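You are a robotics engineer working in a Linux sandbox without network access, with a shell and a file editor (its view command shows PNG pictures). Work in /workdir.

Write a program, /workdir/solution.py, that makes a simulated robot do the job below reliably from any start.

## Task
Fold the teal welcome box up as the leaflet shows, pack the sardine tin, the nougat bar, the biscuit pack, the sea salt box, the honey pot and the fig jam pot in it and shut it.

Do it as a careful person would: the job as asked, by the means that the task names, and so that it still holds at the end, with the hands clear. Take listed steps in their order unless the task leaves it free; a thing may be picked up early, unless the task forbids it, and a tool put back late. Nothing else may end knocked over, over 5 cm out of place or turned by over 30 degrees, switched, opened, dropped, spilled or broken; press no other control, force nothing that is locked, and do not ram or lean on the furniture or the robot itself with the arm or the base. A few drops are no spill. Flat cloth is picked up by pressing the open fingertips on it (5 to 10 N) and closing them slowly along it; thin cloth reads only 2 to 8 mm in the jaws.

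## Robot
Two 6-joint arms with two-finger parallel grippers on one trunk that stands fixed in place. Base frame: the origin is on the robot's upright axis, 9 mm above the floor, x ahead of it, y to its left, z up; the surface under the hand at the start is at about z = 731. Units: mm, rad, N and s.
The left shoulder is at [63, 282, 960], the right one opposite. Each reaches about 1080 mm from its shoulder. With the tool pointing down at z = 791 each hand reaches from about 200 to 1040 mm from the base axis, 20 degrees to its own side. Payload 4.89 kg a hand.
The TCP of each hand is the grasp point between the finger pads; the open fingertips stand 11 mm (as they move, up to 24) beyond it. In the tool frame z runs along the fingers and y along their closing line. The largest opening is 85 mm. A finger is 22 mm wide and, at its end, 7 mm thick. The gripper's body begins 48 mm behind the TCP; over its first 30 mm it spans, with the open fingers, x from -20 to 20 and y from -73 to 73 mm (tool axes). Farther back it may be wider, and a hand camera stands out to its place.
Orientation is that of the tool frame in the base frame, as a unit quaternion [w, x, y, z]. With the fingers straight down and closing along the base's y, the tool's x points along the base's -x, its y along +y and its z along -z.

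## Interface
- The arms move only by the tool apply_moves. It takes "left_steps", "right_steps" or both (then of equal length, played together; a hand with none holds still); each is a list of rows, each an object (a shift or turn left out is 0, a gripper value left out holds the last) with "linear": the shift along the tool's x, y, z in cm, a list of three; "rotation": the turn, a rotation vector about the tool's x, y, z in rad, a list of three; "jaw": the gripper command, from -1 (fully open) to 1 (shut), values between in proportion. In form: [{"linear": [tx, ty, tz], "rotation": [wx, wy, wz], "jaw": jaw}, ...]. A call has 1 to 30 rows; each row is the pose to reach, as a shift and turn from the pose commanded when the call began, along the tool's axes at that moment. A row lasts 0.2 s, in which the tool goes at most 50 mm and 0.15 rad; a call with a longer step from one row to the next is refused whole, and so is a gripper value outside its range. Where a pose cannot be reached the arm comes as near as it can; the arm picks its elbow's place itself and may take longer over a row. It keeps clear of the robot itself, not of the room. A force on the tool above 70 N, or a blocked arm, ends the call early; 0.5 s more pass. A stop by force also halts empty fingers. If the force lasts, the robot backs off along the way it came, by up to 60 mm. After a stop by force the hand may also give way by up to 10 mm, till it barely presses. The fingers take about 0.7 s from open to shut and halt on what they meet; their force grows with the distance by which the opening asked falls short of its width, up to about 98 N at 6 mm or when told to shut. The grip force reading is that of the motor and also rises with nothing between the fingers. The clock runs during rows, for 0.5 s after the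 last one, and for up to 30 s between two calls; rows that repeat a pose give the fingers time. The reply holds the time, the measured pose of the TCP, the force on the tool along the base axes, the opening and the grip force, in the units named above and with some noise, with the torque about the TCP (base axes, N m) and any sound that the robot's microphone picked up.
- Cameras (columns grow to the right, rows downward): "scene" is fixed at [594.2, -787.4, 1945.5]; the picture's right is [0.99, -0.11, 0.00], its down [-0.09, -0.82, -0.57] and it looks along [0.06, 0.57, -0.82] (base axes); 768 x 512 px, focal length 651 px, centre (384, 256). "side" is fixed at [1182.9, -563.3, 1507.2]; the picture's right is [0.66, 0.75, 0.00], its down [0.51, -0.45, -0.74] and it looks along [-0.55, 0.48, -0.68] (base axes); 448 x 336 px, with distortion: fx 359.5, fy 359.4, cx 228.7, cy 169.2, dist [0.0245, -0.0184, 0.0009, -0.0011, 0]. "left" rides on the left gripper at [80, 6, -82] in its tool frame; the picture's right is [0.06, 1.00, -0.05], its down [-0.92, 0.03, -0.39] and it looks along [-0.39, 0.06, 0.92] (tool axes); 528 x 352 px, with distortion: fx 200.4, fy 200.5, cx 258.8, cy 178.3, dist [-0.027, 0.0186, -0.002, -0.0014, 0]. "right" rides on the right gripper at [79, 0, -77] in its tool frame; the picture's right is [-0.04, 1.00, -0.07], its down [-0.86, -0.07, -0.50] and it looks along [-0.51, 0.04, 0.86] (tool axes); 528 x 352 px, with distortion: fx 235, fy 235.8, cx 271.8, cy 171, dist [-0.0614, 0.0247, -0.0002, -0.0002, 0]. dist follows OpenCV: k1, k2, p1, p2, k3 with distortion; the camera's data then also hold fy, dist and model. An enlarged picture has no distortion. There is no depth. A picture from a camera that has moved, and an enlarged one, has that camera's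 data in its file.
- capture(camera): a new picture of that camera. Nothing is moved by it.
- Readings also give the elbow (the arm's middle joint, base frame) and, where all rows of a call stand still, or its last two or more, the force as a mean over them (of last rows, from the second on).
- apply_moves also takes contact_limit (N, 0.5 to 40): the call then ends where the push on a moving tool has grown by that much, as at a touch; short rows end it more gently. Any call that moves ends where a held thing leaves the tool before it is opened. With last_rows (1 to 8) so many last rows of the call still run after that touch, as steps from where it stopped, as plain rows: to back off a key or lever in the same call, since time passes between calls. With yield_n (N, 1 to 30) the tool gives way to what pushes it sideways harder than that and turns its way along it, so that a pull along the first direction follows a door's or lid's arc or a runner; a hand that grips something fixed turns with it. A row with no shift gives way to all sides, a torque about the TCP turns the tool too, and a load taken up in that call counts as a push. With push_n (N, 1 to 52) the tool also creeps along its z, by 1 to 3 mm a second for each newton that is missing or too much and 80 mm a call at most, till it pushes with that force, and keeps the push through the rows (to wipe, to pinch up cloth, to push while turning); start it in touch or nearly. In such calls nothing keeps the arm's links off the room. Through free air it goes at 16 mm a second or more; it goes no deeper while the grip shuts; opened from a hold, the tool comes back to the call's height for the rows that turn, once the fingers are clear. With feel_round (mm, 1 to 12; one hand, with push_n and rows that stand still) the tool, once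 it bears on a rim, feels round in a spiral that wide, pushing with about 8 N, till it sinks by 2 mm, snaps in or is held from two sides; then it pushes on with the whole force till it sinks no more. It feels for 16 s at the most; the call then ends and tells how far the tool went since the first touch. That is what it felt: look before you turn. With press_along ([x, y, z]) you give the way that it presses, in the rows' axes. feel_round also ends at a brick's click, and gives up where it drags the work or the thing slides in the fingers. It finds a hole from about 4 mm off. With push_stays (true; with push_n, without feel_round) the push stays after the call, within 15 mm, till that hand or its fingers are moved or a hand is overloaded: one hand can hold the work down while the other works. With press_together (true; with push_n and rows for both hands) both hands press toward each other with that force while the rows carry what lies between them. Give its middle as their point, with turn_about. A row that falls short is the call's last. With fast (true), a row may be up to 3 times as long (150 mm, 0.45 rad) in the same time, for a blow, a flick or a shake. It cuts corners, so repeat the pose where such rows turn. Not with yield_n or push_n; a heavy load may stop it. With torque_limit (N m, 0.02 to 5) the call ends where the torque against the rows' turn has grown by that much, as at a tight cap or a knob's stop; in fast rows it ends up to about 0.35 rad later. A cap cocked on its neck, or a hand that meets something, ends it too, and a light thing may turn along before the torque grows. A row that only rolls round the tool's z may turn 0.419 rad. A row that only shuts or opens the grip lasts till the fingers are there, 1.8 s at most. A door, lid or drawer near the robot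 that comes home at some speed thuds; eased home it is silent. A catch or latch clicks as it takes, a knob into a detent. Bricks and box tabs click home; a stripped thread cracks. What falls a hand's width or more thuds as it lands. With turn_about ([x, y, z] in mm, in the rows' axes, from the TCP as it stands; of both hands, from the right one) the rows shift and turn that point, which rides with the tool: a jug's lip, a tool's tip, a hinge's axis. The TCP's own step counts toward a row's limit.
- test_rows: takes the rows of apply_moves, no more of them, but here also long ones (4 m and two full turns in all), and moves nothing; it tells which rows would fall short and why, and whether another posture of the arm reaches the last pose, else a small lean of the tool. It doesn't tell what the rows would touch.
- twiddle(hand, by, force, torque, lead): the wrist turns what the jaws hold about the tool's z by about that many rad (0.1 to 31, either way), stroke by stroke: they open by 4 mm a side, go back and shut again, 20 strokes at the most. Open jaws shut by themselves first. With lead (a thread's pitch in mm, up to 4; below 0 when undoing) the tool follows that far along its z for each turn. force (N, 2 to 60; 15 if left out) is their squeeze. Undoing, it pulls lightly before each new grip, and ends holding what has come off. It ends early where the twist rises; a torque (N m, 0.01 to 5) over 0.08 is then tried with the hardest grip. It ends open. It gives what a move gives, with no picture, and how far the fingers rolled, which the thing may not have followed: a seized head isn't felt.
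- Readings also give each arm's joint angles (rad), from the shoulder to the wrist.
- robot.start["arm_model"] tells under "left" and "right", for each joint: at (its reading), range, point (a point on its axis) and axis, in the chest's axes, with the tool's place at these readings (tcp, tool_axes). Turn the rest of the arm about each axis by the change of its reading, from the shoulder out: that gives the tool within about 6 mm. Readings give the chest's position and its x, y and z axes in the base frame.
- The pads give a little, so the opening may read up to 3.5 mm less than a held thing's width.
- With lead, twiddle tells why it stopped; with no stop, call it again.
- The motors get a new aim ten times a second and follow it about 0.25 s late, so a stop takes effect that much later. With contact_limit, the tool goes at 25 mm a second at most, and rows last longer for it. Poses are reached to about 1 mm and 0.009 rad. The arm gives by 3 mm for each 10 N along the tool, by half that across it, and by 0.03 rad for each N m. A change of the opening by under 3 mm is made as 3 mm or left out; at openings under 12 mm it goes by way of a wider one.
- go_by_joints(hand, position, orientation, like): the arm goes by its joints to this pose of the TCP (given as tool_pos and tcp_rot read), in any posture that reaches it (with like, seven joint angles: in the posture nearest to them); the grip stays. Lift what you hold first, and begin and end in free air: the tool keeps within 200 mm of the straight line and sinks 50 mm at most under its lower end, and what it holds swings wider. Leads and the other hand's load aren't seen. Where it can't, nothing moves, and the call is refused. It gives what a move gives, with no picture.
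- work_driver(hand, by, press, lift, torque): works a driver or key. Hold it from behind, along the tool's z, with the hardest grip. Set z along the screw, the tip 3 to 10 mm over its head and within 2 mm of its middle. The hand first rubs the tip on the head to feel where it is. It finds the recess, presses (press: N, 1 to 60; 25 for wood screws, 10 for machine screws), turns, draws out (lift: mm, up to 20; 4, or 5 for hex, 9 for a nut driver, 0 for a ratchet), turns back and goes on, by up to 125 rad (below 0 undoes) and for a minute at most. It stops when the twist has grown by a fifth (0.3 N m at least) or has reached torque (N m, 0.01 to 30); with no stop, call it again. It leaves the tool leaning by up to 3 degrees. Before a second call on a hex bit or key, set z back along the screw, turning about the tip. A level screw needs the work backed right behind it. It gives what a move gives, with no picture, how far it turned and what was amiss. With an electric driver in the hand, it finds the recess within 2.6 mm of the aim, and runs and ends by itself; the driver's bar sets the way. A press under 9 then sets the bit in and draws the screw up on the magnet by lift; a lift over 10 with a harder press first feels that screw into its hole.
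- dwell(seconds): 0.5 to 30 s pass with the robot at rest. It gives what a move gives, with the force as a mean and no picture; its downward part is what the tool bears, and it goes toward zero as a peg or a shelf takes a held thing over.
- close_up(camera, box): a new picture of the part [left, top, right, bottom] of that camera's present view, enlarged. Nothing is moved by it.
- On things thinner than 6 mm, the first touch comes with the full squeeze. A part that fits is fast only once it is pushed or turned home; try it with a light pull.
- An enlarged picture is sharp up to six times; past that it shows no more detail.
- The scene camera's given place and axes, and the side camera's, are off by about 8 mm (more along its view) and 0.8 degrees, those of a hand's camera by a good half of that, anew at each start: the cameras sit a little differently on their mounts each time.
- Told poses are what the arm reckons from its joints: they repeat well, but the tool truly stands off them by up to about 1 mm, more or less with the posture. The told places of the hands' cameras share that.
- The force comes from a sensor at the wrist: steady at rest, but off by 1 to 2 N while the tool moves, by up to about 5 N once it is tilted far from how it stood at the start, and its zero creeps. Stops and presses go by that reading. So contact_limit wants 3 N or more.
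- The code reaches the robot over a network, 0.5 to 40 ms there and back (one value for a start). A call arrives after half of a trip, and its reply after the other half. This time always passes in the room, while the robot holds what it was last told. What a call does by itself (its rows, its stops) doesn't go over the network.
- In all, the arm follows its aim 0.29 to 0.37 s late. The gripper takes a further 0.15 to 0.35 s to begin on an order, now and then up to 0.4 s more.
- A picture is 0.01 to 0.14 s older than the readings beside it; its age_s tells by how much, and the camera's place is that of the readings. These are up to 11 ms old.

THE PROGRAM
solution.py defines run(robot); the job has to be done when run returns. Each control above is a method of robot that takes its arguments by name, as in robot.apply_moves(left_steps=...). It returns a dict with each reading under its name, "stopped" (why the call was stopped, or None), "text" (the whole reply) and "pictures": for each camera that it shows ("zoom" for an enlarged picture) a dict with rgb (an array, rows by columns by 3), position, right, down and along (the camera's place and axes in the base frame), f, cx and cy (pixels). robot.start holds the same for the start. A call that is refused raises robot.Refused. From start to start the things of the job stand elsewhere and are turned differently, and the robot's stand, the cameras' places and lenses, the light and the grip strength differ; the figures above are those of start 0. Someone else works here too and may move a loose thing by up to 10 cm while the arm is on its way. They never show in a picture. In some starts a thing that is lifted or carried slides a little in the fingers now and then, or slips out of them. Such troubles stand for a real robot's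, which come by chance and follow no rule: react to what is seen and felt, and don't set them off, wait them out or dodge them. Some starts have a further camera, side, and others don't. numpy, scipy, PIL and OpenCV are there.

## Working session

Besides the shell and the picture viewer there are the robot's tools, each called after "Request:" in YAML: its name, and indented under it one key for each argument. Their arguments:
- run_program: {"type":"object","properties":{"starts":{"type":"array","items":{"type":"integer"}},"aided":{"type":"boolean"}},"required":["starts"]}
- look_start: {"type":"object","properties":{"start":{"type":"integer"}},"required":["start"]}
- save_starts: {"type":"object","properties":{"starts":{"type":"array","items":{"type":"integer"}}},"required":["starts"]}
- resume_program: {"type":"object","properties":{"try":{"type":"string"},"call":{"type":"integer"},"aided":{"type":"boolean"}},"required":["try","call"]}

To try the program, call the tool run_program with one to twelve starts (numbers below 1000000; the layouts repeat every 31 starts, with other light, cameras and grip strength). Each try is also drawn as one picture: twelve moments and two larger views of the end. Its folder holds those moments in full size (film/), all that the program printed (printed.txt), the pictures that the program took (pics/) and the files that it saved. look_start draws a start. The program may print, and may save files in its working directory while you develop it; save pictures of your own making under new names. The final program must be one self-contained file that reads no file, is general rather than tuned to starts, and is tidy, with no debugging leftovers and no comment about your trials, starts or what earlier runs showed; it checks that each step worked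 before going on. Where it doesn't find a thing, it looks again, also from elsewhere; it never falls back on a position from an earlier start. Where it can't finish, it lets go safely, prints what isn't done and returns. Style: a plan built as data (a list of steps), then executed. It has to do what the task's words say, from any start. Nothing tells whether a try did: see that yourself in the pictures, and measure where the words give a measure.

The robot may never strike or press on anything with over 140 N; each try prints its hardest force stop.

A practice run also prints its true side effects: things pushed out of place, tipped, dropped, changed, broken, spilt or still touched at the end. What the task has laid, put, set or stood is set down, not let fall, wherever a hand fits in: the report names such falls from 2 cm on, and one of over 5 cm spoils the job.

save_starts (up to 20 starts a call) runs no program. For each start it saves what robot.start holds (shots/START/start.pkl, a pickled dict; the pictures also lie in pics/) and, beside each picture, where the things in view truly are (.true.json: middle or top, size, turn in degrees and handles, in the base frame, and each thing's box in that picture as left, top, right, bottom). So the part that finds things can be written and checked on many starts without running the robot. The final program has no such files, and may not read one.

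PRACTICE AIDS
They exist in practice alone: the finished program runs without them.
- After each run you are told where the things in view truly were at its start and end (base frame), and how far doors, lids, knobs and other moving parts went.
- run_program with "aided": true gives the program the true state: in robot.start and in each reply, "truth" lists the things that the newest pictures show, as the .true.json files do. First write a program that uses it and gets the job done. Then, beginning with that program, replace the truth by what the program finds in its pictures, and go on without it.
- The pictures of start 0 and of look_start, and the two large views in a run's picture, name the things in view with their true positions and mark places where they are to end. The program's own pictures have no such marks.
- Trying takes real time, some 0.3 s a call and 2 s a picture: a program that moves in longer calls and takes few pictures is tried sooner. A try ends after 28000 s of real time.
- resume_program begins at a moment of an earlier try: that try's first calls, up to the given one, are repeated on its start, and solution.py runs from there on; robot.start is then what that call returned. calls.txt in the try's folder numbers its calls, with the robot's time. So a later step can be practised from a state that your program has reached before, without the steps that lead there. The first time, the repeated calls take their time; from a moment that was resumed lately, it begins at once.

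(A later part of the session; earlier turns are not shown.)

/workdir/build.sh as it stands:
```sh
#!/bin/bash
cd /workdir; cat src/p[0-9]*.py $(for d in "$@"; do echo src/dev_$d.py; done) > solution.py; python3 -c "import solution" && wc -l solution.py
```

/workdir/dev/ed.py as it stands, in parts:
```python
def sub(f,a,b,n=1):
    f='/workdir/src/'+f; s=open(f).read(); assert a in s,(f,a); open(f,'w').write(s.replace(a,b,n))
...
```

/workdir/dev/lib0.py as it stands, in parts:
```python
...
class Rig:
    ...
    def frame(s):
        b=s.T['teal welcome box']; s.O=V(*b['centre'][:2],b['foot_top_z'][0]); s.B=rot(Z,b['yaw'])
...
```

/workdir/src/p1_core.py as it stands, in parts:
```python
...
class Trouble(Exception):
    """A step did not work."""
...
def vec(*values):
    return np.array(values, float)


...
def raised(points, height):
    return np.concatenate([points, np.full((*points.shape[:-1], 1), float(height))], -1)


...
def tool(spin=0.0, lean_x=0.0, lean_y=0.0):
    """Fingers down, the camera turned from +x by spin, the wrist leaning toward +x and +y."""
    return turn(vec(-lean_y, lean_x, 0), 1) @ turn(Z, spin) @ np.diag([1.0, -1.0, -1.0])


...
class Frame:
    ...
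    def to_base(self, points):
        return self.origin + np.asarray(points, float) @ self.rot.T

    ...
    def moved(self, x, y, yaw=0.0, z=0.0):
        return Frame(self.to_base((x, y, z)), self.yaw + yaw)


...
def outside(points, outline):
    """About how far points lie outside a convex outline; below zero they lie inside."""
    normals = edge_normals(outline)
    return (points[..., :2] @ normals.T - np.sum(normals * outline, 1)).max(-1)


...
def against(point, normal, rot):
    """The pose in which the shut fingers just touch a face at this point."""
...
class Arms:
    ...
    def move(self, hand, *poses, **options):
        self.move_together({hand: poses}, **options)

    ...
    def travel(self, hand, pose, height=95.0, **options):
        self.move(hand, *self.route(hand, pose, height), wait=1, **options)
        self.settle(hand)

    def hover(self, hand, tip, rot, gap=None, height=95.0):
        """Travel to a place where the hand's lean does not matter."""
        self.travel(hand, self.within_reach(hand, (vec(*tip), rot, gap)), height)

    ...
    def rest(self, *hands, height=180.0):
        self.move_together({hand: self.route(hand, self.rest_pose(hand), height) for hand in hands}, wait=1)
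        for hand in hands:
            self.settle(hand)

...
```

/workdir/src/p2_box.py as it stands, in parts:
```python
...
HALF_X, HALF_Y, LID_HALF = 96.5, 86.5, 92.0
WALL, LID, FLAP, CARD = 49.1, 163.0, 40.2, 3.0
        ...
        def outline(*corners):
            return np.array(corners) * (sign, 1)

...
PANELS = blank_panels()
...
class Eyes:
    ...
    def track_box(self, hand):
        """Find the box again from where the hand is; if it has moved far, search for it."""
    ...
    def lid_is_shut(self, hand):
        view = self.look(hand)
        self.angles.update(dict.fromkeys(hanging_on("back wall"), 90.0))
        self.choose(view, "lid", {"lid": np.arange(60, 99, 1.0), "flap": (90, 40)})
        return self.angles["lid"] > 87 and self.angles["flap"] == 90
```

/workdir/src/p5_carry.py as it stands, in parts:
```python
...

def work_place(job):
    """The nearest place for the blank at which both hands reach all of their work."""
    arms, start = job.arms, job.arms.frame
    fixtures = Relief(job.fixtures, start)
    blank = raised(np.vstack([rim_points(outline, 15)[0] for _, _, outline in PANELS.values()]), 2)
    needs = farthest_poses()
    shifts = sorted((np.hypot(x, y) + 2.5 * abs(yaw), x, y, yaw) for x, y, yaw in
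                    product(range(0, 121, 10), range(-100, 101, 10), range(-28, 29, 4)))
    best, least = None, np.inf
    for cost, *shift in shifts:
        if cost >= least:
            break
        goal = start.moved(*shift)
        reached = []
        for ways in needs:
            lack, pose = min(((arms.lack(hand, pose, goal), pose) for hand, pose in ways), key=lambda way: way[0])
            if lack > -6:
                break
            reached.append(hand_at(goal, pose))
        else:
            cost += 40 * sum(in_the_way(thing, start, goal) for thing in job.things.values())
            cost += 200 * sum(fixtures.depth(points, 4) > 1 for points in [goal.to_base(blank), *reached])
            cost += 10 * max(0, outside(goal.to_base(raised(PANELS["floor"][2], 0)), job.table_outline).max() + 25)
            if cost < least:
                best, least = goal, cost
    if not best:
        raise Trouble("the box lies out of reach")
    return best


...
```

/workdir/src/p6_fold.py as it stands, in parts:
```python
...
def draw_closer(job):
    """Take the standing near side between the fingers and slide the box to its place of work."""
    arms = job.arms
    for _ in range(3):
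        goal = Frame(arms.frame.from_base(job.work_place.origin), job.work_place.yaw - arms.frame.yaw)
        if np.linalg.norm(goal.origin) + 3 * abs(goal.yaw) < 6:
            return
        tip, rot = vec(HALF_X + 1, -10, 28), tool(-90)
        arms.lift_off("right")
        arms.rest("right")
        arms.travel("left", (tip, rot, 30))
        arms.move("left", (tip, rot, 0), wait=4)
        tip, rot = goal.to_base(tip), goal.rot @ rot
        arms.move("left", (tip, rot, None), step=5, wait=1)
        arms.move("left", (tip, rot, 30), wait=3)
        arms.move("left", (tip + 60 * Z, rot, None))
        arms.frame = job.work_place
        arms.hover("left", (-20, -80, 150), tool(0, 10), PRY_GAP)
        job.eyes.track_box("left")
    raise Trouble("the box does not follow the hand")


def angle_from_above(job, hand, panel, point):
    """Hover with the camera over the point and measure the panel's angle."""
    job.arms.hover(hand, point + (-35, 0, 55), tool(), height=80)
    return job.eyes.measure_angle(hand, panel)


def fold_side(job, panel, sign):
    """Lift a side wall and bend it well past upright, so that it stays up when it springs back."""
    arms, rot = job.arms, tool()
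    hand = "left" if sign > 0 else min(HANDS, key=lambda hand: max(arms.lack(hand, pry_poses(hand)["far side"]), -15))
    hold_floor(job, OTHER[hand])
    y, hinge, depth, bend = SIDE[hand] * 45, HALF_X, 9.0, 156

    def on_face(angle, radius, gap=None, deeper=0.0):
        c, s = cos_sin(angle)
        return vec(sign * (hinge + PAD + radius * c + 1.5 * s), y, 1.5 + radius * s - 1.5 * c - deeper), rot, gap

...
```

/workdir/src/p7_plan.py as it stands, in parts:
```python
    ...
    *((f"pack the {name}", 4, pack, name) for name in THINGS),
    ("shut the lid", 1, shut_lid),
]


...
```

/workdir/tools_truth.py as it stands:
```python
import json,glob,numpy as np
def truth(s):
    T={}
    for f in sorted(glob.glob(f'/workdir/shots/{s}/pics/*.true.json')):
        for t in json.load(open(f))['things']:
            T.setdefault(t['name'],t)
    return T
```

```bash
cd /workdir; cat > /tmp/e.py <<'EOF'
exec(open('/workdir/dev/ed.py').read())
sub('p5_carry.py', '''            cost += 10 * max(0, outside(goal.to_base(raised(PANELS["floor"][2], 0)), job.table_outline).max() + 25)
''', '''            cost += 10 * max(0, 25 - room_to_edge(job, goal))
''')
sub('p5_carry.py', '''def work_place(job):''', '''def room_to_edge(job, frame):
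    """How far the box's floor lies inside the table's outline."""
    return -outside(frame.to_base(raised(PANELS["floor"][2], 0)), job.table_outline).max()


def work_place(job):''')
sub('p6_fold.py', '''        arms.rest("right")
        arms.hover("left", (60, -110, 150), tool(-45, 15, -15), 85, 150)
        if job.eyes.lid_is_shut("left"):
            return
    raise Trouble("the lid does not stay shut")
''', '''        arms.rest("right")
        if seen_shut(job):
            return
    raise Trouble("the lid does not stay shut")


def seen_shut(job):
    job.arms.hover("left", (60, -110, 150), tool(-45, 15, -15), 85, 150)
    return job.eyes.lid_is_shut("left")


def push_back(job):
    """Slide the shut box away from the table's edge if it had to be folded close to it."""
    arms, rot = job.arms, tool(0, 15)
    for _ in range(3):
        if room_to_edge(job, arms.frame) > 15:
            return
        way = next((way for way in range(10, 60, 5) if room_to_edge(job, arms.frame.moved(-way, 0)) > 25), 60)
        tip = against(vec(HALF_X + CARD / 2, 0, 16), X, rot)[0]
        arms.travel("left", (tip + 12 * X, rot, 70))
        arms.move("left", (tip - way * X, rot, None), step=5, wait=1)
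        arms.move("left", (tip + (12 - way) * X, rot, None))
        arms.frame = arms.frame.moved(-way, 0)
        arms.hover("left", (-20, -80, 170), tool(0, 10), 85)
        job.eyes.track_box("left")
        if not seen_shut(job):
            raise Trouble("the lid has come open")
    raise Trouble("the box still stands at the table's edge")
''')
sub('p7_plan.py', '''    ("shut the lid", 1, shut_lid),
''', '''    ("shut the lid", 1, shut_lid),
    ("leave the box clear of the table's edge", 1, push_back),
''')
EOF
cat dev/ed.py; python3 /tmp/e.py; ./build.sh log b
```

```text
def sub(f,a,b,n=1):
    f='/workdir/src/'+f; s=open(f).read(); assert a in s,(f,a); open(f,'w').write(s.replace(a,b,n))
def between(f,a,b,new):
    f='/workdir/src/'+f; s=open(f).read(); i=s.index(a); j=s.index(b,i) if b else len(s); open(f,'w').write(s[:i]+new+s[j:])
1878 solution.py
```

Request:
run_program:
  starts: [13,19,29,0]
  aided: true

```text
start 13: the program ran to its end; ended at 809 s after 445 calls; force stops 1, the hardest at 88 N; side effects: none; picture: runs/046_start13/film.png
truly, at the start (base frame, mm): teal welcome box middle [711.0, 33.0, 740.0], turned -177.0 degrees; sardine tin middle [1054.0, -274.0, 750.0], turned 179.0 degrees; teal welcome box inside top [712.0, 31.0, 741.0], turned -177.0 degrees; nougat bar middle [750.0, 278.0, 749.0], turned 88.0 degrees; biscuit pack middle [780.0, -466.0, 753.0], turned 120.0 degrees; sea salt box middle [948.0, -241.0, 756.0], turned -77.0 degrees; honey pot middle [706.0, 401.0, 758.0], turned 107.0 degrees; fig jam pot middle [630.0, 349.0, 758.0], turned -138.0 degrees; teal welcome box inner wall middle [702.0, 199.0, 740.0], turned to -0.0 degrees (shut 90.0, open 0.0); teal welcome box wall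 top middle [704.0, 172.0, 740.0], turned to -0.0 degrees (shut 90.0, open 0.0); teal welcome box front wall middle [705.0, 144.0, 740.0], turned to -0.0 degrees (shut 90.0, open 0.0); teal welcome box right front ear middle [584.0, 139.0, 740.0], turned to -0.0 degrees (shut 90.0, open 0.0); teal welcome box left front ear middle [826.0, 152.0, 740.0], turned to -0.0 degrees (shut 90.0, open 0.0); teal welcome box right side middle [590.0, 26.0, 740.0], turned to -0.0 degrees (shut 90.0, open 0.0); tennis ball middle [895.0, 422.0, 775.0], turned -29.0 degrees; teal welcome box left side middle [832.0, 40.0, 740.0], turned to 0.0 degrees (shut 90.0, open 0.0)
truly, at the end (base frame, mm): teal welcome box middle [712.0, 22.0, 740.0], turned -169.0 degrees; sardine tin middle [746.0, 67.0, 753.0], turned -169.0 degrees; teal welcome box inside top [712.0, 20.0, 741.0], turned -169.0 degrees; nougat bar middle [749.0, -32.0, 752.0], turned -169.0 degrees; biscuit pack middle [659.0, 44.0, 756.0], turned -169.0 degrees; sea salt box middle [665.0, -26.0, 759.0], turned 96.0 degrees; honey pot middle [770.0, 17.0, 761.0], turned 28.0 degrees; fig jam pot middle [712.0, 5.0, 761.0], turned -157.0 degrees; teal welcome box lid flap middle [755.0, -196.0, 906.0], turned to 58.2 degrees (shut 90.0, open 0.0); teal welcome box right lid wing middle [652.0, -161.0, 836.0], turned to 84.4 degrees (shut 90.0, open 0.0); teal welcome box lid middle [747.0, -156.0, 822.0], turned to 34.3 degrees (shut 90.0, open 0.0); teal welcome box wall top middle [696.0, 104.0, 789.0], turned to 83.7 degrees (shut 90.0, open 0.0)
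truly, parts that move: teal welcome box inner wall turns from 90 (shut) to 0 (open) degrees: -0 at the start, -0 to 106.2 on the way, 95.4 at the end; teal welcome box wall top turns from 90 (shut) to 0 (open) degrees: -0 at the start, -0 to 98.5 on the way, 83.7 at the end; teal welcome box front wall turns from 90 (shut) to 0 (open) degrees: -0 at the start, -0 to 90.7 on the way, 89.5 at the end; teal welcome box right front ear turns from 90 (shut) to 0 (open) degrees: -0 at the start, -69 to 97.7 on the way, 89.9 at the end; teal welcome box left front ear turns from 90 (shut) to 0 (open) degrees: -0 at the start, -56.6 to 98.3 on the way, 89.9 at the end; teal welcome box right side turns from 90 (shut) to 0 (open) degrees: -0 at the start, -0 to 158.8 on the way, 88.8 at the end; teal welcome box left side turns from 90 (shut) to 0 (open) degrees: 0 at the start, 0 to 155.2 on the way, 88.8 at the end; teal welcome box lid flap turns from 90 (shut) to 0 (open) degrees: 0 at the start, -6.4 to 116.2 on the way, 58.2 at the end
c0 t45 find_blank   |  e-1,-0,0
c21 t45 make_room   |  e-1,-0,0
c22 t116 near side NS=77/87 NS=92/90 | NS90 NFE-33 NBE-33 e1,-1,0
c63 t138 draw_closer   | NS90 NFE-33 e-0,-0,0
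c73 t178 far side FS=89/88 | FS88 FFE-31 FBE-31 NS90 NBE-33 e-0,-1,0
c97 t190 far front ear FFE=76/77 | FS81 FFE77 FBE-31 NS90 NBE-33 e-0,-1,0
c103 t202 near front ear NFE=76/76 | FS81 FBE-31 NS81 NFE76 NBE-33 e-0,-1,0
c109 t222 raise_front  FW=43/41 WT=46/39 | FW41 WT39 IW2 FS87 FBE-31 NS88 NBE-33 e-0,-1,0
c116 t253 roll_front   | FW89 WT95 IW85 FS90 FFE90 NS90 NFE90 e-0,0,0
c135 t284 far back ear FBE=82/80 | FW90 WT95 IW85 FS90 FFE90 FBE80 NS90 NFE90 e-1,0,0
c151 t296 near back ear NBE=82/79 | FW90 WT95 IW85 FS90 FFE90 NS90 NFE90 NBE79 e-1,0,0
c157 t319 raise_back  BW=1/? lid=13/? | FW90 WT94 IW85 FS90 FFE90 FBE80 NS90 NFE90 e-1,0,0
c165 t344 take_lid   | FW90 WT84 IW95 lid29 FFE90 NS89 NFE90 e0,-0,0
c177 t379 far wing farW=84/84 farW=90/90 | BW58 lid31 FS89 FBE87 farW90 NBE87 e0,-0,0
c191 t398 near wing nearW=88/85 | WT84 IW95 BW58 lid32 farW90 NS89 nearW85 e0,-0,0
c199 t430 fold_flap  BW=13/? lid=21/? flap=59/58 | FW89 WT84 IW95 flap58 FS89 FFE90 NS89 NFE90 e-1,0,-0
Trying again: the sardine tin could not be gripped.
Trying again: the sardine tin could not be gripped.
Trying again: the sardine tin could not be gripped.
c217 t595 pack sardine tin  | [-40 -37   3] y0 t0 e-2,-1,0
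c330 t627 pack nougat bar  | [-24  60   3] y0 t0 e-2,-1,0
c351 t669 pack biscuit pack  | [ 48 -32   3] y0 t0 e-0,-1,0
c372 t724 pack sea salt box  | [55 38  3] y-5 t0 e-0,-1,0
c396 t755 pack honey pot  | [-55  17   3] y17 t0 e-1,-1,-0
c415 t786 pack fig jam pot  | [ 3 17  3] y12 t0 e-1,-1,-0
c436 t805 shut_lid   | FW90 WT84 IW95 lid77 flap97 FFE90 farW90 NFE90 e-1,-0,-0
Stopped: stopped in row 29 (right hand): the force on the tool passed its limit at 88 N (the readings are from after the stop); the commanded pose is now the measured one. Not done: shut the lid; leave the box clear of the table's edge.

start 19: the program ran to its end; ended at 236 s after 120 calls; force stops 1, the hardest at 70 N; side effects: welcome box hangs over the edge; picture: runs/046_start19/film.png
truly, at the start (base frame, mm): teal welcome box middle [816.0, -23.0, 741.0], turned 178.0 degrees; sardine tin middle [754.0, -429.0, 750.0], turned 56.0 degrees; teal welcome box inside top [816.0, -25.0, 743.0], turned 178.0 degrees; nougat bar middle [852.0, 351.0, 751.0], turned -97.0 degrees; biscuit pack middle [971.0, -387.0, 754.0], turned -66.0 degrees; sea salt box middle [784.0, 457.0, 758.0], turned -87.0 degrees; honey pot middle [1078.0, -278.0, 758.0], turned 135.0 degrees; fig jam pot middle [912.0, 477.0, 758.0], turned -153.0 degrees; teal welcome box right lid wing middle [697.0, -240.0, 741.0], turned to 0.0 degrees (shut 90.0, open 0.0); teal welcome box right back ear middle [691.0, -130.0, 741.0], turned to 0.0 degrees (shut 90.0, open 0.0); teal welcome box lid flap middle [804.0, -342.0, 741.0], turned to 0.0 degrees (shut 90.0, open 0.0); teal welcome box lid middle [808.0, -241.0, 741.0], turned to 0.0 degrees (shut 90.0, open 0.0); teal welcome box back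 wall middle [812.0, -135.0, 741.0], turned to -0.0 degrees (shut 90.0, open 0.0); teal welcome box right side middle [695.0, -19.0, 741.0], turned to 0.0 degrees (shut 90.0, open 0.0); teal welcome box right front ear middle [699.0, 93.0, 741.0], turned to -0.0 degrees (shut 90.0, open 0.0); teal welcome box left lid wing middle [919.0, -248.0, 741.0], turned to 0.0 degrees (shut 90.0, open 0.0)
truly, at the end (base frame, mm): teal welcome box middle [761.0, -74.0, 741.0], turned 154.0 degrees; sardine tin middle [754.0, -429.0, 750.0], turned 56.0 degrees; teal welcome box inside top [760.0, -75.0, 743.0], turned 154.0 degrees; nougat bar middle [852.0, 351.0, 751.0], turned -97.0 degrees; biscuit pack middle [971.0, -387.0, 754.0], turned -66.0 degrees; sea salt box middle [784.0, 457.0, 758.0], turned -87.0 degrees; honey pot middle [1078.0, -278.0, 758.0], turned 135.0 degrees; fig jam pot middle [912.0, 477.0, 758.0], turned -153.0 degrees; teal welcome box lid flap middle [619.0, -359.0, 741.0], turned to 0.0 degrees (shut 90.0, open 0.0); teal welcome box lid middle [665.0, -268.0, 741.0], turned to 0.0 degrees (shut 90.0, open 0.0); teal welcome box right lid wing middle [564.0, -222.0, 741.0], turned to 0.0 degrees (shut 90.0, open 0.0); teal welcome box left lid wing middle [763.0, -320.0, 741.0], turned to 0.0 degrees (shut 90.0, open 0.0)
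truly, parts that move: teal welcome box right lid wing turns from 90 (shut) to 0 (open) degrees: 0 at the start, 0 to 0 on the way, 0 at the end; teal welcome box right back ear turns from 90 (shut) to 0 (open) degrees: 0 at the start, -64.3 to 0 on the way, -32.7 at the end; teal welcome box lid flap turns from 90 (shut) to 0 (open) degrees: 0 at the start, 0 to 0 on the way, 0 at the end; teal welcome box lid turns from 90 (shut) to 0 (open) degrees: 0 at the start, 0 to 0.1 on the way, 0 at the end; teal welcome box back wall turns from 90 (shut) to 0 (open) degrees: -0 at the start, -0.1 to -0 on the way, -0.1 at the end; teal welcome box right side turns from 90 (shut) to 0 (open) degrees: 0 at the start, 0 to 157.6 on the way, 75.7 at the end; teal welcome box right front ear turns from 90 (shut) to 0 (open) degrees: -0 at the start, -64.4 to 97 on the way, 76.5 at the end; teal welcome box left lid wing turns from 90 (shut) to 0 (open) degrees: 0 at the start, 0 to 0 on the way, 0 at the end
c0 t44 find_blank   |  e-0,1,-0
c21 t44 make_room   |  e-0,1,-0
c22 t107 near side NS=89/88 | NS88 NFE-33 NBE-33 e1,-1,-0
c51 t129 draw_closer   | NS88 NFE-33 e0,-1,-0
c61 t171 far side FS=89/87 | FS87 FFE-30 FBE-30 NS88 NFE-33 e-1,1,-0
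c87 t198 far front ear FFE=76/77 | FS80 FFE77 FBE-30 NS88 e1,-1,-0
c102 t211 near front ear NFE=76/77 | FS80 FBE-30 NS77 NFE77 NBE-33 e1,-1,-0
Trying again: stopped in row 14 (right hand): the force on the tool passed its limit at 70 N (the readings are from after the stop); the commanded pose is now the measured one.
c108 t231 raise_front   | FW24 WT28 IW2 FS80 FFE77 NS76 NFE76 e2,-57,-0
Stopped: the box is not seen clearly. Not done: raise the front wall; roll the inner wall over the ears; turn the far back ear in; turn the near back ear in; raise the back wall; take the lid up; fold the far wing in; fold the near wing in; fold the flap; pack the sardine tin; pack the nougat bar; pack the biscuit pack; pack the sea salt box; pack the honey pot; pack the fig jam pot; shut the lid; leave the box clear of the table's edge.

start 29: the program ran to its end; ended at 384 s after 210 calls; force stops 0; side effects: none; picture: runs/046_start29/film.png
truly, at the start (base frame, mm): teal welcome box middle [826.0, -82.0, 741.0], turned 136.0 degrees; sardine tin middle [749.0, -461.0, 750.0], turned 32.0 degrees; teal welcome box inside top [824.0, -83.0, 742.0], turned 136.0 degrees; nougat bar middle [659.0, -557.0, 751.0], turned 23.0 degrees; biscuit pack middle [801.0, 197.0, 755.0], turned 145.0 degrees; sea salt box middle [861.0, 263.0, 755.0], turned -89.0 degrees; honey pot middle [1051.0, 257.0, 758.0], turned 176.0 degrees; fig jam pot middle [750.0, -650.0, 758.0], turned 122.0 degrees; teal welcome box lid flap middle [604.0, -311.0, 741.0], turned to 0.0 degrees (shut 90.0, open 0.0); teal welcome box right lid wing middle [592.0, -163.0, 741.0], turned to 0.0 degrees (shut 90.0, open 0.0); teal welcome box lid middle [674.0, -238.0, 741.0],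 turned to 0.0 degrees (shut 90.0, open 0.0); teal welcome box left lid wing middle [752.0, -317.0, 741.0], turned to 0.0 degrees (shut 90.0, open 0.0); teal welcome box right back ear middle [662.0, -77.0, 741.0], turned to 0.0 degrees (shut 90.0, open 0.0); teal welcome box right side middle [739.0, 2.0, 741.0], turned to 0.0 degrees (shut 90.0, open 0.0); teal welcome box back wall middle [748.0, -162.0, 741.0], turned to -0.0 degrees (shut 90.0, open 0.0); teal welcome box right front ear middle [817.0, 83.0, 741.0], turned to -0.0 degrees (shut 90.0, open 0.0)
truly, at the end (base frame, mm): teal welcome box middle [769.0, -49.0, 741.0], turned 164.0 degrees; sardine tin middle [749.0, -461.0, 750.0], turned 32.0 degrees; teal welcome box inside top [768.0, -51.0, 742.0], turned 164.0 degrees; nougat bar middle [659.0, -557.0, 751.0], turned 23.0 degrees; biscuit pack middle [787.0, 227.0, 755.0], turned 165.0 degrees; sea salt box middle [861.0, 263.0, 755.0], turned -89.0 degrees; honey pot middle [1051.0, 257.0, 758.0], turned 176.0 degrees; fig jam pot middle [750.0, -650.0, 758.0], turned 122.0 degrees; teal welcome box lid flap middle [683.0, -356.0, 741.0], turned to 0.0 degrees (shut 90.0, open 0.0); teal welcome box right lid wing middle [603.0, -231.0, 741.0], turned to 0.0 degrees (shut 90.0, open 0.0); teal welcome box lid middle [710.0, -258.0, 741.0], turned to -0.0 degrees (shut 90.0, open 0.0); teal welcome box left lid wing middle [816.0, -291.0, 741.0], turned to 0.0 degrees (shut 90.0, open 0.0); teal welcome box right back ear middle [633.0, -123.0, 764.0], turned to -27.9 degrees (shut 90.0, open 0.0)
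truly, parts that move: teal welcome box lid flap turns from 90 (shut) to 0 (open) degrees: 0 at the start, 0 to 0 on the way, 0 at the end; teal welcome box right lid wing turns from 90 (shut) to 0 (open) degrees: 0 at the start, 0 to 0 on the way, 0 at the end; teal welcome box lid turns from 90 (shut) to 0 (open) degrees: 0 at the start, -0.1 to 0 on the way, -0 at the end; teal welcome box left lid wing turns from 90 (shut) to 0 (open) degrees: 0 at the start, 0 to 0 on the way, 0 at the end; teal welcome box right back ear turns from 90 (shut) to 0 (open) degrees: 0 at the start, -50.5 to 0 on the way, -27.9 at the end; teal welcome box right side turns from 90 (shut) to 0 (open) degrees: 0 at the start, 0 to 153.5 on the way, 86.7 at the end; teal welcome box back wall turns from 90 (shut) to 0 (open) degrees: -0 at the start, -0.1 to 0.2 on the way, 0 at the end; teal welcome box right front ear turns from 90 (shut) to 0 (open) degrees: -0 at the start, -50.5 to 97.9 on the way, 84.6 at the end
c0 t46 find_blank   |  e1,1,-0
c22 t84 make_room   |  e1,1,-0
c38 t130 near side NS=89/87 | NS87 NFE-28 NBE-28 e1,0,0
c67 t153 draw_closer   | NS87 NFE-28 e1,0,0
c77 t193 far side FS=89/88 | FS88 FFE-33 FBE-33 NS87 NFE-28 e-0,1,0
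c102 t222 far front ear FFE=77/77 | FS81 FFE77 FBE-33 NBE-28 e0,0,0
c118 t234 near front ear NFE=76/77 | FS81 FBE-33 NS76 NFE77 NBE-28 e0,0,0
c124 t253 raise_front  FW=43/44 WT=46/27 | FW44 WT27 IW17 FS82 FBE-33 NS82 NBE-28 e1,0,0
Trying again: the inner wall's tabs did not click home.
Trying again: the inner wall's tabs did not click home.
c131 t376 roll_front   | FW51 WT39 IW71 FS88 FFE86 NS87 NFE85 e0,1,0
Stopped: the inner wall's tabs did not click home. Not done: roll the inner wall over the ears; turn the far back ear in; turn the near back ear in; raise the back wall; take the lid up; fold the far wing in; fold the near wing in; fold the flap; pack the sardine tin; pack the nougat bar; pack the biscuit pack; pack the sea salt box; pack the honey pot; pack the fig jam pot; shut the lid; leave the box clear of the table's edge.

start 0: the program ran to its end; ended at 643 s after 345 calls; force stops 0; side effects: welcome nougat broken; picture: runs/046_start0/film.png
truly, at the start (base frame, mm): teal welcome box middle [733.0, 115.0, 733.0], turned -147.0 degrees; sardine tin middle [670.0, 377.0, 743.0], turned -80.0 degrees; teal welcome box inside top [734.0, 113.0, 734.0], turned -147.0 degrees; nougat bar middle [782.0, -407.0, 742.0], turned 5.0 degrees; biscuit pack middle [744.0, -329.0, 745.0], turned 122.0 degrees; sea salt box middle [598.0, 366.0, 748.0], turned -25.0 degrees; honey pot middle [649.0, 533.0, 749.0], turned 168.0 degrees; fig jam pot middle [857.0, -305.0, 749.0], turned -38.0 degrees; teal welcome box inner wall middle [642.0, 254.0, 733.0], turned to -0.0 degrees (shut 90.0, open 0.0); teal welcome box wall top middle [657.0, 231.0, 733.0], turned to -0.0 degrees (shut 90.0, open 0.0); teal welcome box front wall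 middle [672.0, 208.0, 733.0], turned to -0.0 degrees (shut 90.0, open 0.0); teal welcome box left front ear middle [773.0, 275.0, 733.0], turned to -0.0 degrees (shut 90.0, open 0.0); teal welcome box right front ear middle [570.0, 142.0, 733.0], turned to -0.0 degrees (shut 90.0, open 0.0); teal welcome box right lid wing middle [762.0, -130.0, 733.0], turned to 0.0 degrees (shut 90.0, open 0.0); teal welcome box left side middle [835.0, 181.0, 733.0], turned to 0.0 degrees (shut 90.0, open 0.0); teal welcome box right back ear middle [693.0, -44.0, 733.0], turned to 0.0 degrees (shut 90.0, open 0.0)
truly, at the end (base frame, mm): teal welcome box middle [740.0, 101.0, 733.0], turned -158.0 degrees; sardine tin middle [767.0, 146.0, 746.0], turned 22.0 degrees; teal welcome box inside top [740.0, 99.0, 734.0], turned -158.0 degrees; nougat bar middle [783.0, 52.0, 745.0], turned 22.0 degrees; biscuit pack middle [744.0, -329.0, 745.0], turned 122.0 degrees; sea salt box middle [598.0, 366.0, 748.0], turned -25.0 degrees; honey pot middle [649.0, 533.0, 749.0], turned 168.0 degrees; fig jam pot middle [857.0, -305.0, 749.0], turned -38.0 degrees; teal welcome box wall top middle [709.0, 178.0, 782.0], turned to 80.9 degrees (shut 90.0, open 0.0); teal welcome box front wall middle [708.0, 181.0, 757.0], turned to 89.5 degrees (shut 90.0, open 0.0); teal welcome box inner wall middle [710.0, 175.0, 759.0], turned to 98.2 degrees (shut 90.0, open 0.0); teal welcome box right front ear middle [646.0, 153.0, 758.0], turned to 89.7 degrees (shut 90.0, open 0.0); teal welcome box lid flap middle [842.0, -155.0, 850.0], turned to 57.1 degrees (shut 90.0, open 0.0); teal welcome box right lid wing middle [726.0, -117.0, 806.0], turned to 86.9 degrees (shut 90.0, open 0.0);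 teal welcome box left front ear middle [772.0, 203.0, 758.0], turned to 89.7 degrees (shut 90.0, open 0.0); tennis ball middle [872.0, 479.0, 768.0], turned -95.0 degrees
truly, parts that move: teal welcome box inner wall turns from 90 (shut) to 0 (open) degrees: -0 at the start, -0 to 110.2 on the way, 98.2 at the end; teal welcome box wall top turns from 90 (shut) to 0 (open) degrees: -0 at the start, -0 to 98.2 on the way, 80.9 at the end; teal welcome box front wall turns from 90 (shut) to 0 (open) degrees: -0 at the start, -0 to 90.7 on the way, 89.5 at the end; teal welcome box left front ear turns from 90 (shut) to 0 (open) degrees: -0 at the start, -56.9 to 96.7 on the way, 89.7 at the end; teal welcome box right front ear turns from 90 (shut) to 0 (open) degrees: -0 at the start, -59.4 to 97.4 on the way, 89.7 at the end; teal welcome box right lid wing turns from 90 (shut) to 0 (open) degrees: 0 at the start, 0 to 104.2 on the way, 86.9 at the end; teal welcome box left side turns from 90 (shut) to 0 (open) degrees: 0 at the start, 0 to 155.2 on the way, 88.7 at the end; teal welcome box right back ear turns from 90 (shut) to 0 (open) degrees: 0 at the start, -59.4 to 100.8 on the way, 80 at the end
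c0 t44 find_blank   |  e-0,-1,0
c21 t44 make_room   |  e-0,-1,0
c22 t92 near side NS=89/87 | NS87 NFE-32 NBE-32 e1,-2,0
c47 t113 draw_closer   | NS87 NFE-32 e-0,-2,0
c57 t152 far side FS=89/87 | FS87 FFE-32 FBE-32 NS87 NBE-32 e0,-2,0
c81 t163 far front ear FFE=74/75 | FS81 FFE75 FBE-32 NS87 NBE-32 e0,-2,0
c87 t176 near front ear NFE=77/76 | FS81 FBE-32 NS81 NFE76 NBE-32 e0,-2,0
c93 t195 raise_front  FW=43/42 WT=46/37 | FW42 WT37 IW3 FS87 FBE-32 NS87 NBE-33 e0,-1,0
Trying again: the inner wall's tabs did not click home.
c100 t273 roll_front   | FW89 WT94 IW86 FS90 FFE90 NS90 NFE90 e0,-3,0
c148 t302 far back ear FBE=83/82 | FW89 WT94 IW86 FS90 FFE90 FBE82 NS90 NFE90 e-1,0,0
c164 t314 near back ear NBE=83/80 | FW89 WT94 IW86 FS90 FFE90 NS90 NFE90 NBE80 e-1,0,0
c170 t337 raise_back  BW=1/? lid=13/? | FW89 WT94 IW86 FS90 FFE90 FBE82 NS90 NFE90 e-1,0,0
c178 t362 take_lid   | FW90 WT81 IW98 lid28 FFE90 NS89 NFE90 e-2,-1,0
c190 t396 far wing farW=86/85 farW=92/91 | BW60 lid29 FS89 FBE87 farW91 NBE87 e-2,0,0
c204 t415 near wing nearW=88/87 | WT81 IW98 BW61 lid29 farW91 NS89 nearW87 e-2,-1,0
c212 t446 fold_flap  BW=16/? lid=13/? flap=58/57 | FW90 WT81 IW98 flap57 FS89 FFE90 NS89 NFE90 e1,-3,-1
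c230 t481 pack sardine tin  | [-41 -30   4] y0 t0 e-0,-2,-0
Trying again: the nougat bar is not seen in its place in the box.
Trying again: the nougat bar is not seen in its place in the box.
Trying again: the nougat bar is not seen in its place in the box.
c250 t639 pack nougat bar  | [-21  62   4] y0 t0 e-0,-0,-0
Stopped: the nougat bar is not found. Not done: pack the nougat bar; pack the biscuit pack; pack the sea salt box; pack the honey pot; pack the fig jam pot; shut the lid; leave the box clear of the table's edge.
```

```bash
cd /workdir/runs; awk '/STEP pack sardine/,/STEP pack nougat/' 046_start13/full.txt | cut -c1-170 | (head -24; echo ...; tail -16); echo; awk '/STEP shut_lid/,0' 046_start13/full.txt | cut -c1-200
```

```text
STEP pack sardine tin after call 217
  c218 t433 l [  35.6 -394.5  350.2] e [-1.6  0.1  0.2] F [-0.1  1.1  0.4] w0.0
  c219 t437 r [-236.8  351.5  173.8] e [-0.8 -0.7 -1. ] F [ 1.   1.7 -1. ] w84.8
  c221 t439 r [-236.8  351.3  174.7] e [-0.  -0.2 -0.1] F [ 1.   2.6 -1. ] w84.8
  c223 t443 r [-282.6  353.5   63.4] e [ 0.3 -0.6 -0.4] F [ 0.8  1.7 -1. ] w72.1
  c225 t444 r [-286.2  355.3   29.4] e [-0.3  0.3  0.6] F [ 1.   2.4 -0.9] w72.1
  c226 t445 r [-286.2  354.9    9.5] e [-0.3 -0.1  0.7] F [ 0.7  1.9 -1.3] w72.1
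  c227 t447 r [-286.1  355.3    8.7] e [-0.2  0.3 -0. ] F [ 0.6  2.  -1.8] w48.8
  c228 t448 r [-286.3  355.6   28.6] e [-0.4  0.6 -0.1] F [ 0.9  1.9 -1.9] w48.8
  c229 t451 r [-210.5  416.5   63.9] e [-0.7  0.4  0.2] F [ 0.5  2.2 -2.4] w48.8
  c230 t454 r [-210.   415.9    8.6] e [-0.1 -0.3  0.9] F [ 0.5  2.4 -0.2] w48.8
  c231 t456 r [-209.4  415.8    7.6] e [ 0.6 -0.1 -1. ] F [ 1.3  2.4 -1.1] w54.1
  c232 t457 r [-209.5  415.8   61.8] e [ 0.4 -0.  -0.9] F [ 0.9  2.5 -1.8] w54.1
  c233 t460 r [-192.   414.6  179. ] e [-0.6  0.6 -0.9] F [ 0.5  1.1 -0.7] w85.2
  c235 t463 l [  37.1 -394.8  349.4] e [-0.1 -0.2 -0.6] F [0.2 0.5 0.3] w0.0
  c235 t463 r [190.  388.6 349.9] e [ 0.3 -2.1 -0.1] F [-0.   1.4 -0.9] w0.0
  c239 t468 r [-188.5  413.5  181. ] e [-1.1  1.3  1.1] F [ 1.2  1.3 -0.7] w84.8
  c241 t471 l [  37.1 -395.1  349.8] e [-0.1 -0.5 -0.2] F [0.2 0.9 0.4] w0.0
  c241 t471 r [190.6 391.8 349.6] e [ 0.9  1.  -0.4] F [ 0.4  1.4 -1.3] w0.0
  c245 t476 r [-186.9  413.3  178.3] e [ 0.7  1.3 -1.6] F [ 0.8  1.2 -0.7] w85.2
  c247 t479 l [  37.5 -393.3  351.3] e [0.3 1.3 1.3] F [-0.5  0.7  0. ] w0.0
  c247 t479 r [190.5 389.9 348. ] e [ 0.8 -0.9 -2. ] F [ 0.6  1.3 -1. ] w0.0
  c251 t484 r [-187.5  412.4  179.9] e [0.1 0.6 0. ] F [ 0.9  1.6 -0.7] w84.8
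  c253 t487 l [  37.1 -394.9  349.8] e [-0.1 -0.3 -0.2] F [0.1 0.3 0. ] w0.0
...

STEP shut_lid  after call 436
  c437 t787 r [189.2 392.  350.1] e [-0.8 -0.5  0.1] F [ 1.   1.  -0.7] w0.0
  c438 t790 l [-29.4 -90.9 170.1] e [ 0.6 -0.9  0.1] F [-0.2  0.6  0.1] w0.0
  c440 t794 l [  -0.3 -135.2   84.2] e [-0.3  0.7  0.3] F [0.2 0.7 0.3] w0.0
  c441 t797 r [ -0.3 339.7  80.6] e [-0.3 -0.5  0.9] F [0.2 1.7 0.6] w0.0
  c442 t798 r [ -0.3 275.1  54.6] e [-0.3  0.2 -0.6] F [-0.2  1.4  0.6] w0.0
  c443 t805 r [ -1.6  14.4 165.7] e [-1.6  6.6 79.9] F [1.6 0.9 5.4] w0.0 stops so far: 1, the hardest at 88 N stopped in row 29 (right hand): the force on the tool passed its limit at 88 N (the readi
c436 t805 shut_lid   | FW90 WT84 IW95 lid77 flap97 FFE90 farW90 NFE90 e-1,-0,-0
  c445 t809 l [  39.9 -392.2  349.7] e [-0.6 -0.4 -0.3] F [0.2 1.3 0.2] w0.0 stops so far: 1, the hardest at 88 N
  c445 t809 r [188.9 395.8 348. ] e [-0.3  1.5 -2. ] F [ 0.9  1.  -0.6] w0.0 stops so far: 1, the hardest at 88 N
```

View /workdir/runs/046_start13/film.png

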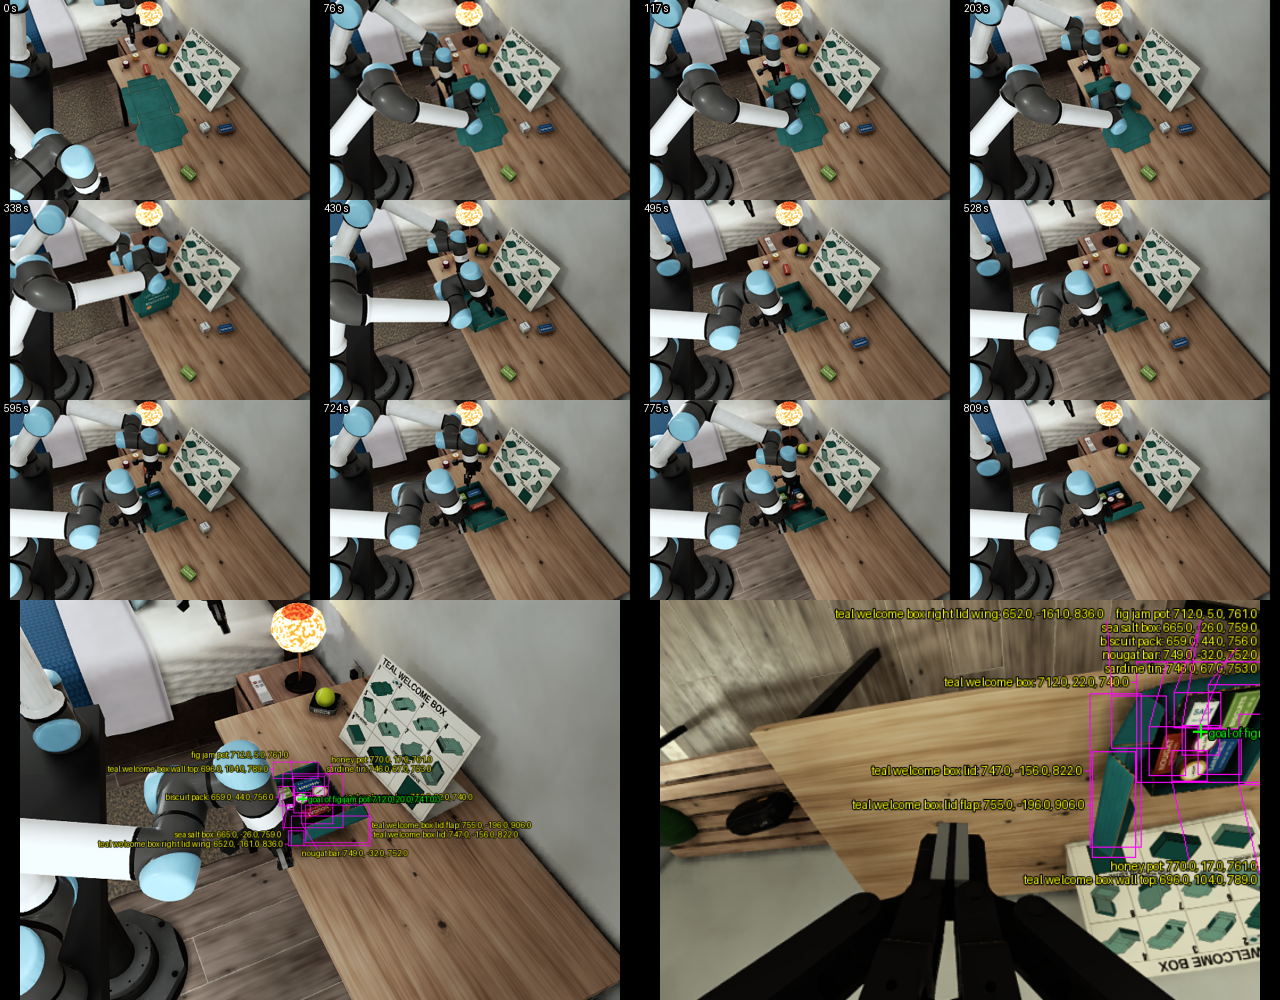

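```bash
cd /workdir; cat dev/show.py; cat dev/off.py; ls runs/046_start13 | head -40; ls runs/046_start13/film
```

```text
import sys; sys.path.insert(0,'/workdir/dev')
from off import *
# usage: show.py dir tagprefix[,tagprefix] [cols] [max]
ims=[]
for d in sys.argv[1].split(','):
    L=pickle.load(open(f'/workdir/runs/{d}/log.pkl','rb'))['shots']
    sel=[(i,h) for i,h in enumerate(L) if h['tag'].startswith(tuple(sys.argv[2].split(','))) or str(i) in sys.argv[2].split(',')]
    if len(sys.argv)>4: sel=eval('sel[%s]'%sys.argv[4])
    for i,h in sel:
        im=cv2.imdecode(h['pic']['rgb'],1)
        if h['camera']=='scene':
            p=dict(h['pic']); p['rgb']=im; v=View('scene',p,[],h['errors']['scene']); c=v.project(Frame(*h['frame']).to_base((0,50,50))).astype(int)
            c=np.clip(c,(132,88),(768-132,512-88)); im=cv2.resize(im[c[1]-88:c[1]+88,c[0]-132:c[0]+132],(528,352),interpolation=cv2.INTER_CUBIC)
        im=cv2.resize(im,(444,296),interpolation=cv2.INTER_AREA); cv2.putText(im,'%d %s'%(i,h['tag']),(3,14),0,.5,(255,255,0)); ims.append(im)
        print(i,h['camera'],h['tag'],' '.join('%s%.0f'%(''.join(w[0] for w in n.split()[3:]).upper(),h['T'][n]['now']) for n in h['fresh'] if 'now' in h['T'][n]), 'BOX' if 'teal welcome box' in h['fresh'] else '')
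save(ims,int(sys.argv[3]) if len(sys.argv)>3 else 3)
import sys,pickle,time,glob,numpy as np,cv2
sys.path[:0]=['/workdir','/workdir/dev']
from tools_truth import truth
from PIL import Image
np.set_printoptions(precision=1,suppress=True,linewidth=200)
for f in sorted(glob.glob('/workdir/src/p[0-9]*.py')): exec(compile(open(f).read(),f,'exec'))
class Fake:
    def __init__(s,n): s.start=pickle.load(open(f'/workdir/shots/{n}/start.pkl','rb'))
    def capture(s,camera): return s.start
def true_frame(T):
    b=T['teal welcome box']; return Frame(vec(*b['centre'][:2],b['foot_top_z'][0]),b['yaw'])
def save(ims,cols,f='/workdir/pics/a.png'):
    ims=[np.clip(i,0,255).astype(np.uint8) for i in ims]; h=max(i.shape[0] for i in ims); w=max(i.shape[1] for i in ims)
    M=np.zeros((h*-(-len(ims)//cols),w*cols,3),np.uint8)
    for n,i in enumerate(ims): M[n//cols*h:n//cols*h+i.shape[0],n%cols*w:n%cols*w+i.shape[1]]=i if i.ndim==3 else i[...,None]
    Image.fromarray(M).save(f)
class Replay:
    def __init__(s,d):
        s.L=pickle.load(open(f'/workdir/runs/{d}/log.pkl','rb')); s.start=s.L['start']; s.shots=s.L['shots']
        if 'arm_model' not in s.start: s.start['arm_model']=Fake(0).start['arm_model']
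        s.arms=Arms(s); s.angles=dict.fromkeys(PANELS,0.0); s.eyes=Eyes(s.arms,s.angles)
    def view(s,i,like=None):
        h=s.shots[i]; k=s.shots[like] if like is not None else h
        s.arms.state=h['state']; s.arms.frame=Frame(*k['frame']); s.angles.update(h['angles']); s.eyes.errors=dict(k['errors'])
        s.arms.gap={a:s.arms.width(a) for a in HANDS}
        p=dict(h['pic']); p['rgb']=cv2.imdecode(p['rgb'],1); return View(h['camera'],p,s.arms.solids(),k['errors'][h['camera']])
calls.txt
film
film.png
full.txt
log.pkl
pics
printed.txt
solution.py
st103.pkl
st109.pkl
st116.pkl
st135.pkl
st151.pkl
st157.pkl
st165.pkl
st177.pkl
st191.pkl
st199.pkl
st21.pkl
st217.pkl
st22.pkl
st330.pkl
st351.pkl
st372.pkl
st396.pkl
st415.pkl
st436.pkl
st63.pkl
st73.pkl
st97.pkl
00_0s.png
01_76s.png
02_117s.png
03_203s.png
04_338s.png
05_430s.png
06_495s.png
07_528s.png
08_595s.png
09_724s.png
10_775s.png
11_809s.png
```

```bash
cd /workdir; python3 dev/show.py 046_start13 shut_lid,fold_flap 3 ; tail -5 runs/046_start13/calls.txt | cut -c1-300
```

```text
43 right fold_flap  LF0 WT84 IW95 FW89 L31 RFE90 LFE90 LLW90 BOX
44 right fold_flap  LF0 IW95 FW89 WT84 RFE90 LFE90 L29 RS89 BOX
45 right fold_flap  IW95 FW89 WT84 RFE90 LFE90 RS89 LS89 LF58 BOX
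46 right fold_flap  IW95 FW89 WT84 RFE90 LFE90 RS89 LS89 LF58 BOX
47 scene fold_flap  WT84 IW95 FW89 LF58 RFE90 LFE90 RS89 LS89 BOX
141 left shut_lid  WT84 IW95 FW89 LFE90 RFE90 LS89 RS89 LBE80 BOX
142 scene shut_lid  LF97 WT84 FW90 IW95 L77 LFE90 RFE90 LLW90 BOX
441 796.8 s apply_moves
442 798.3 s apply_moves
443 804.8 s apply_moves
444 804.8 s capture
445 809.1 s apply_moves
```

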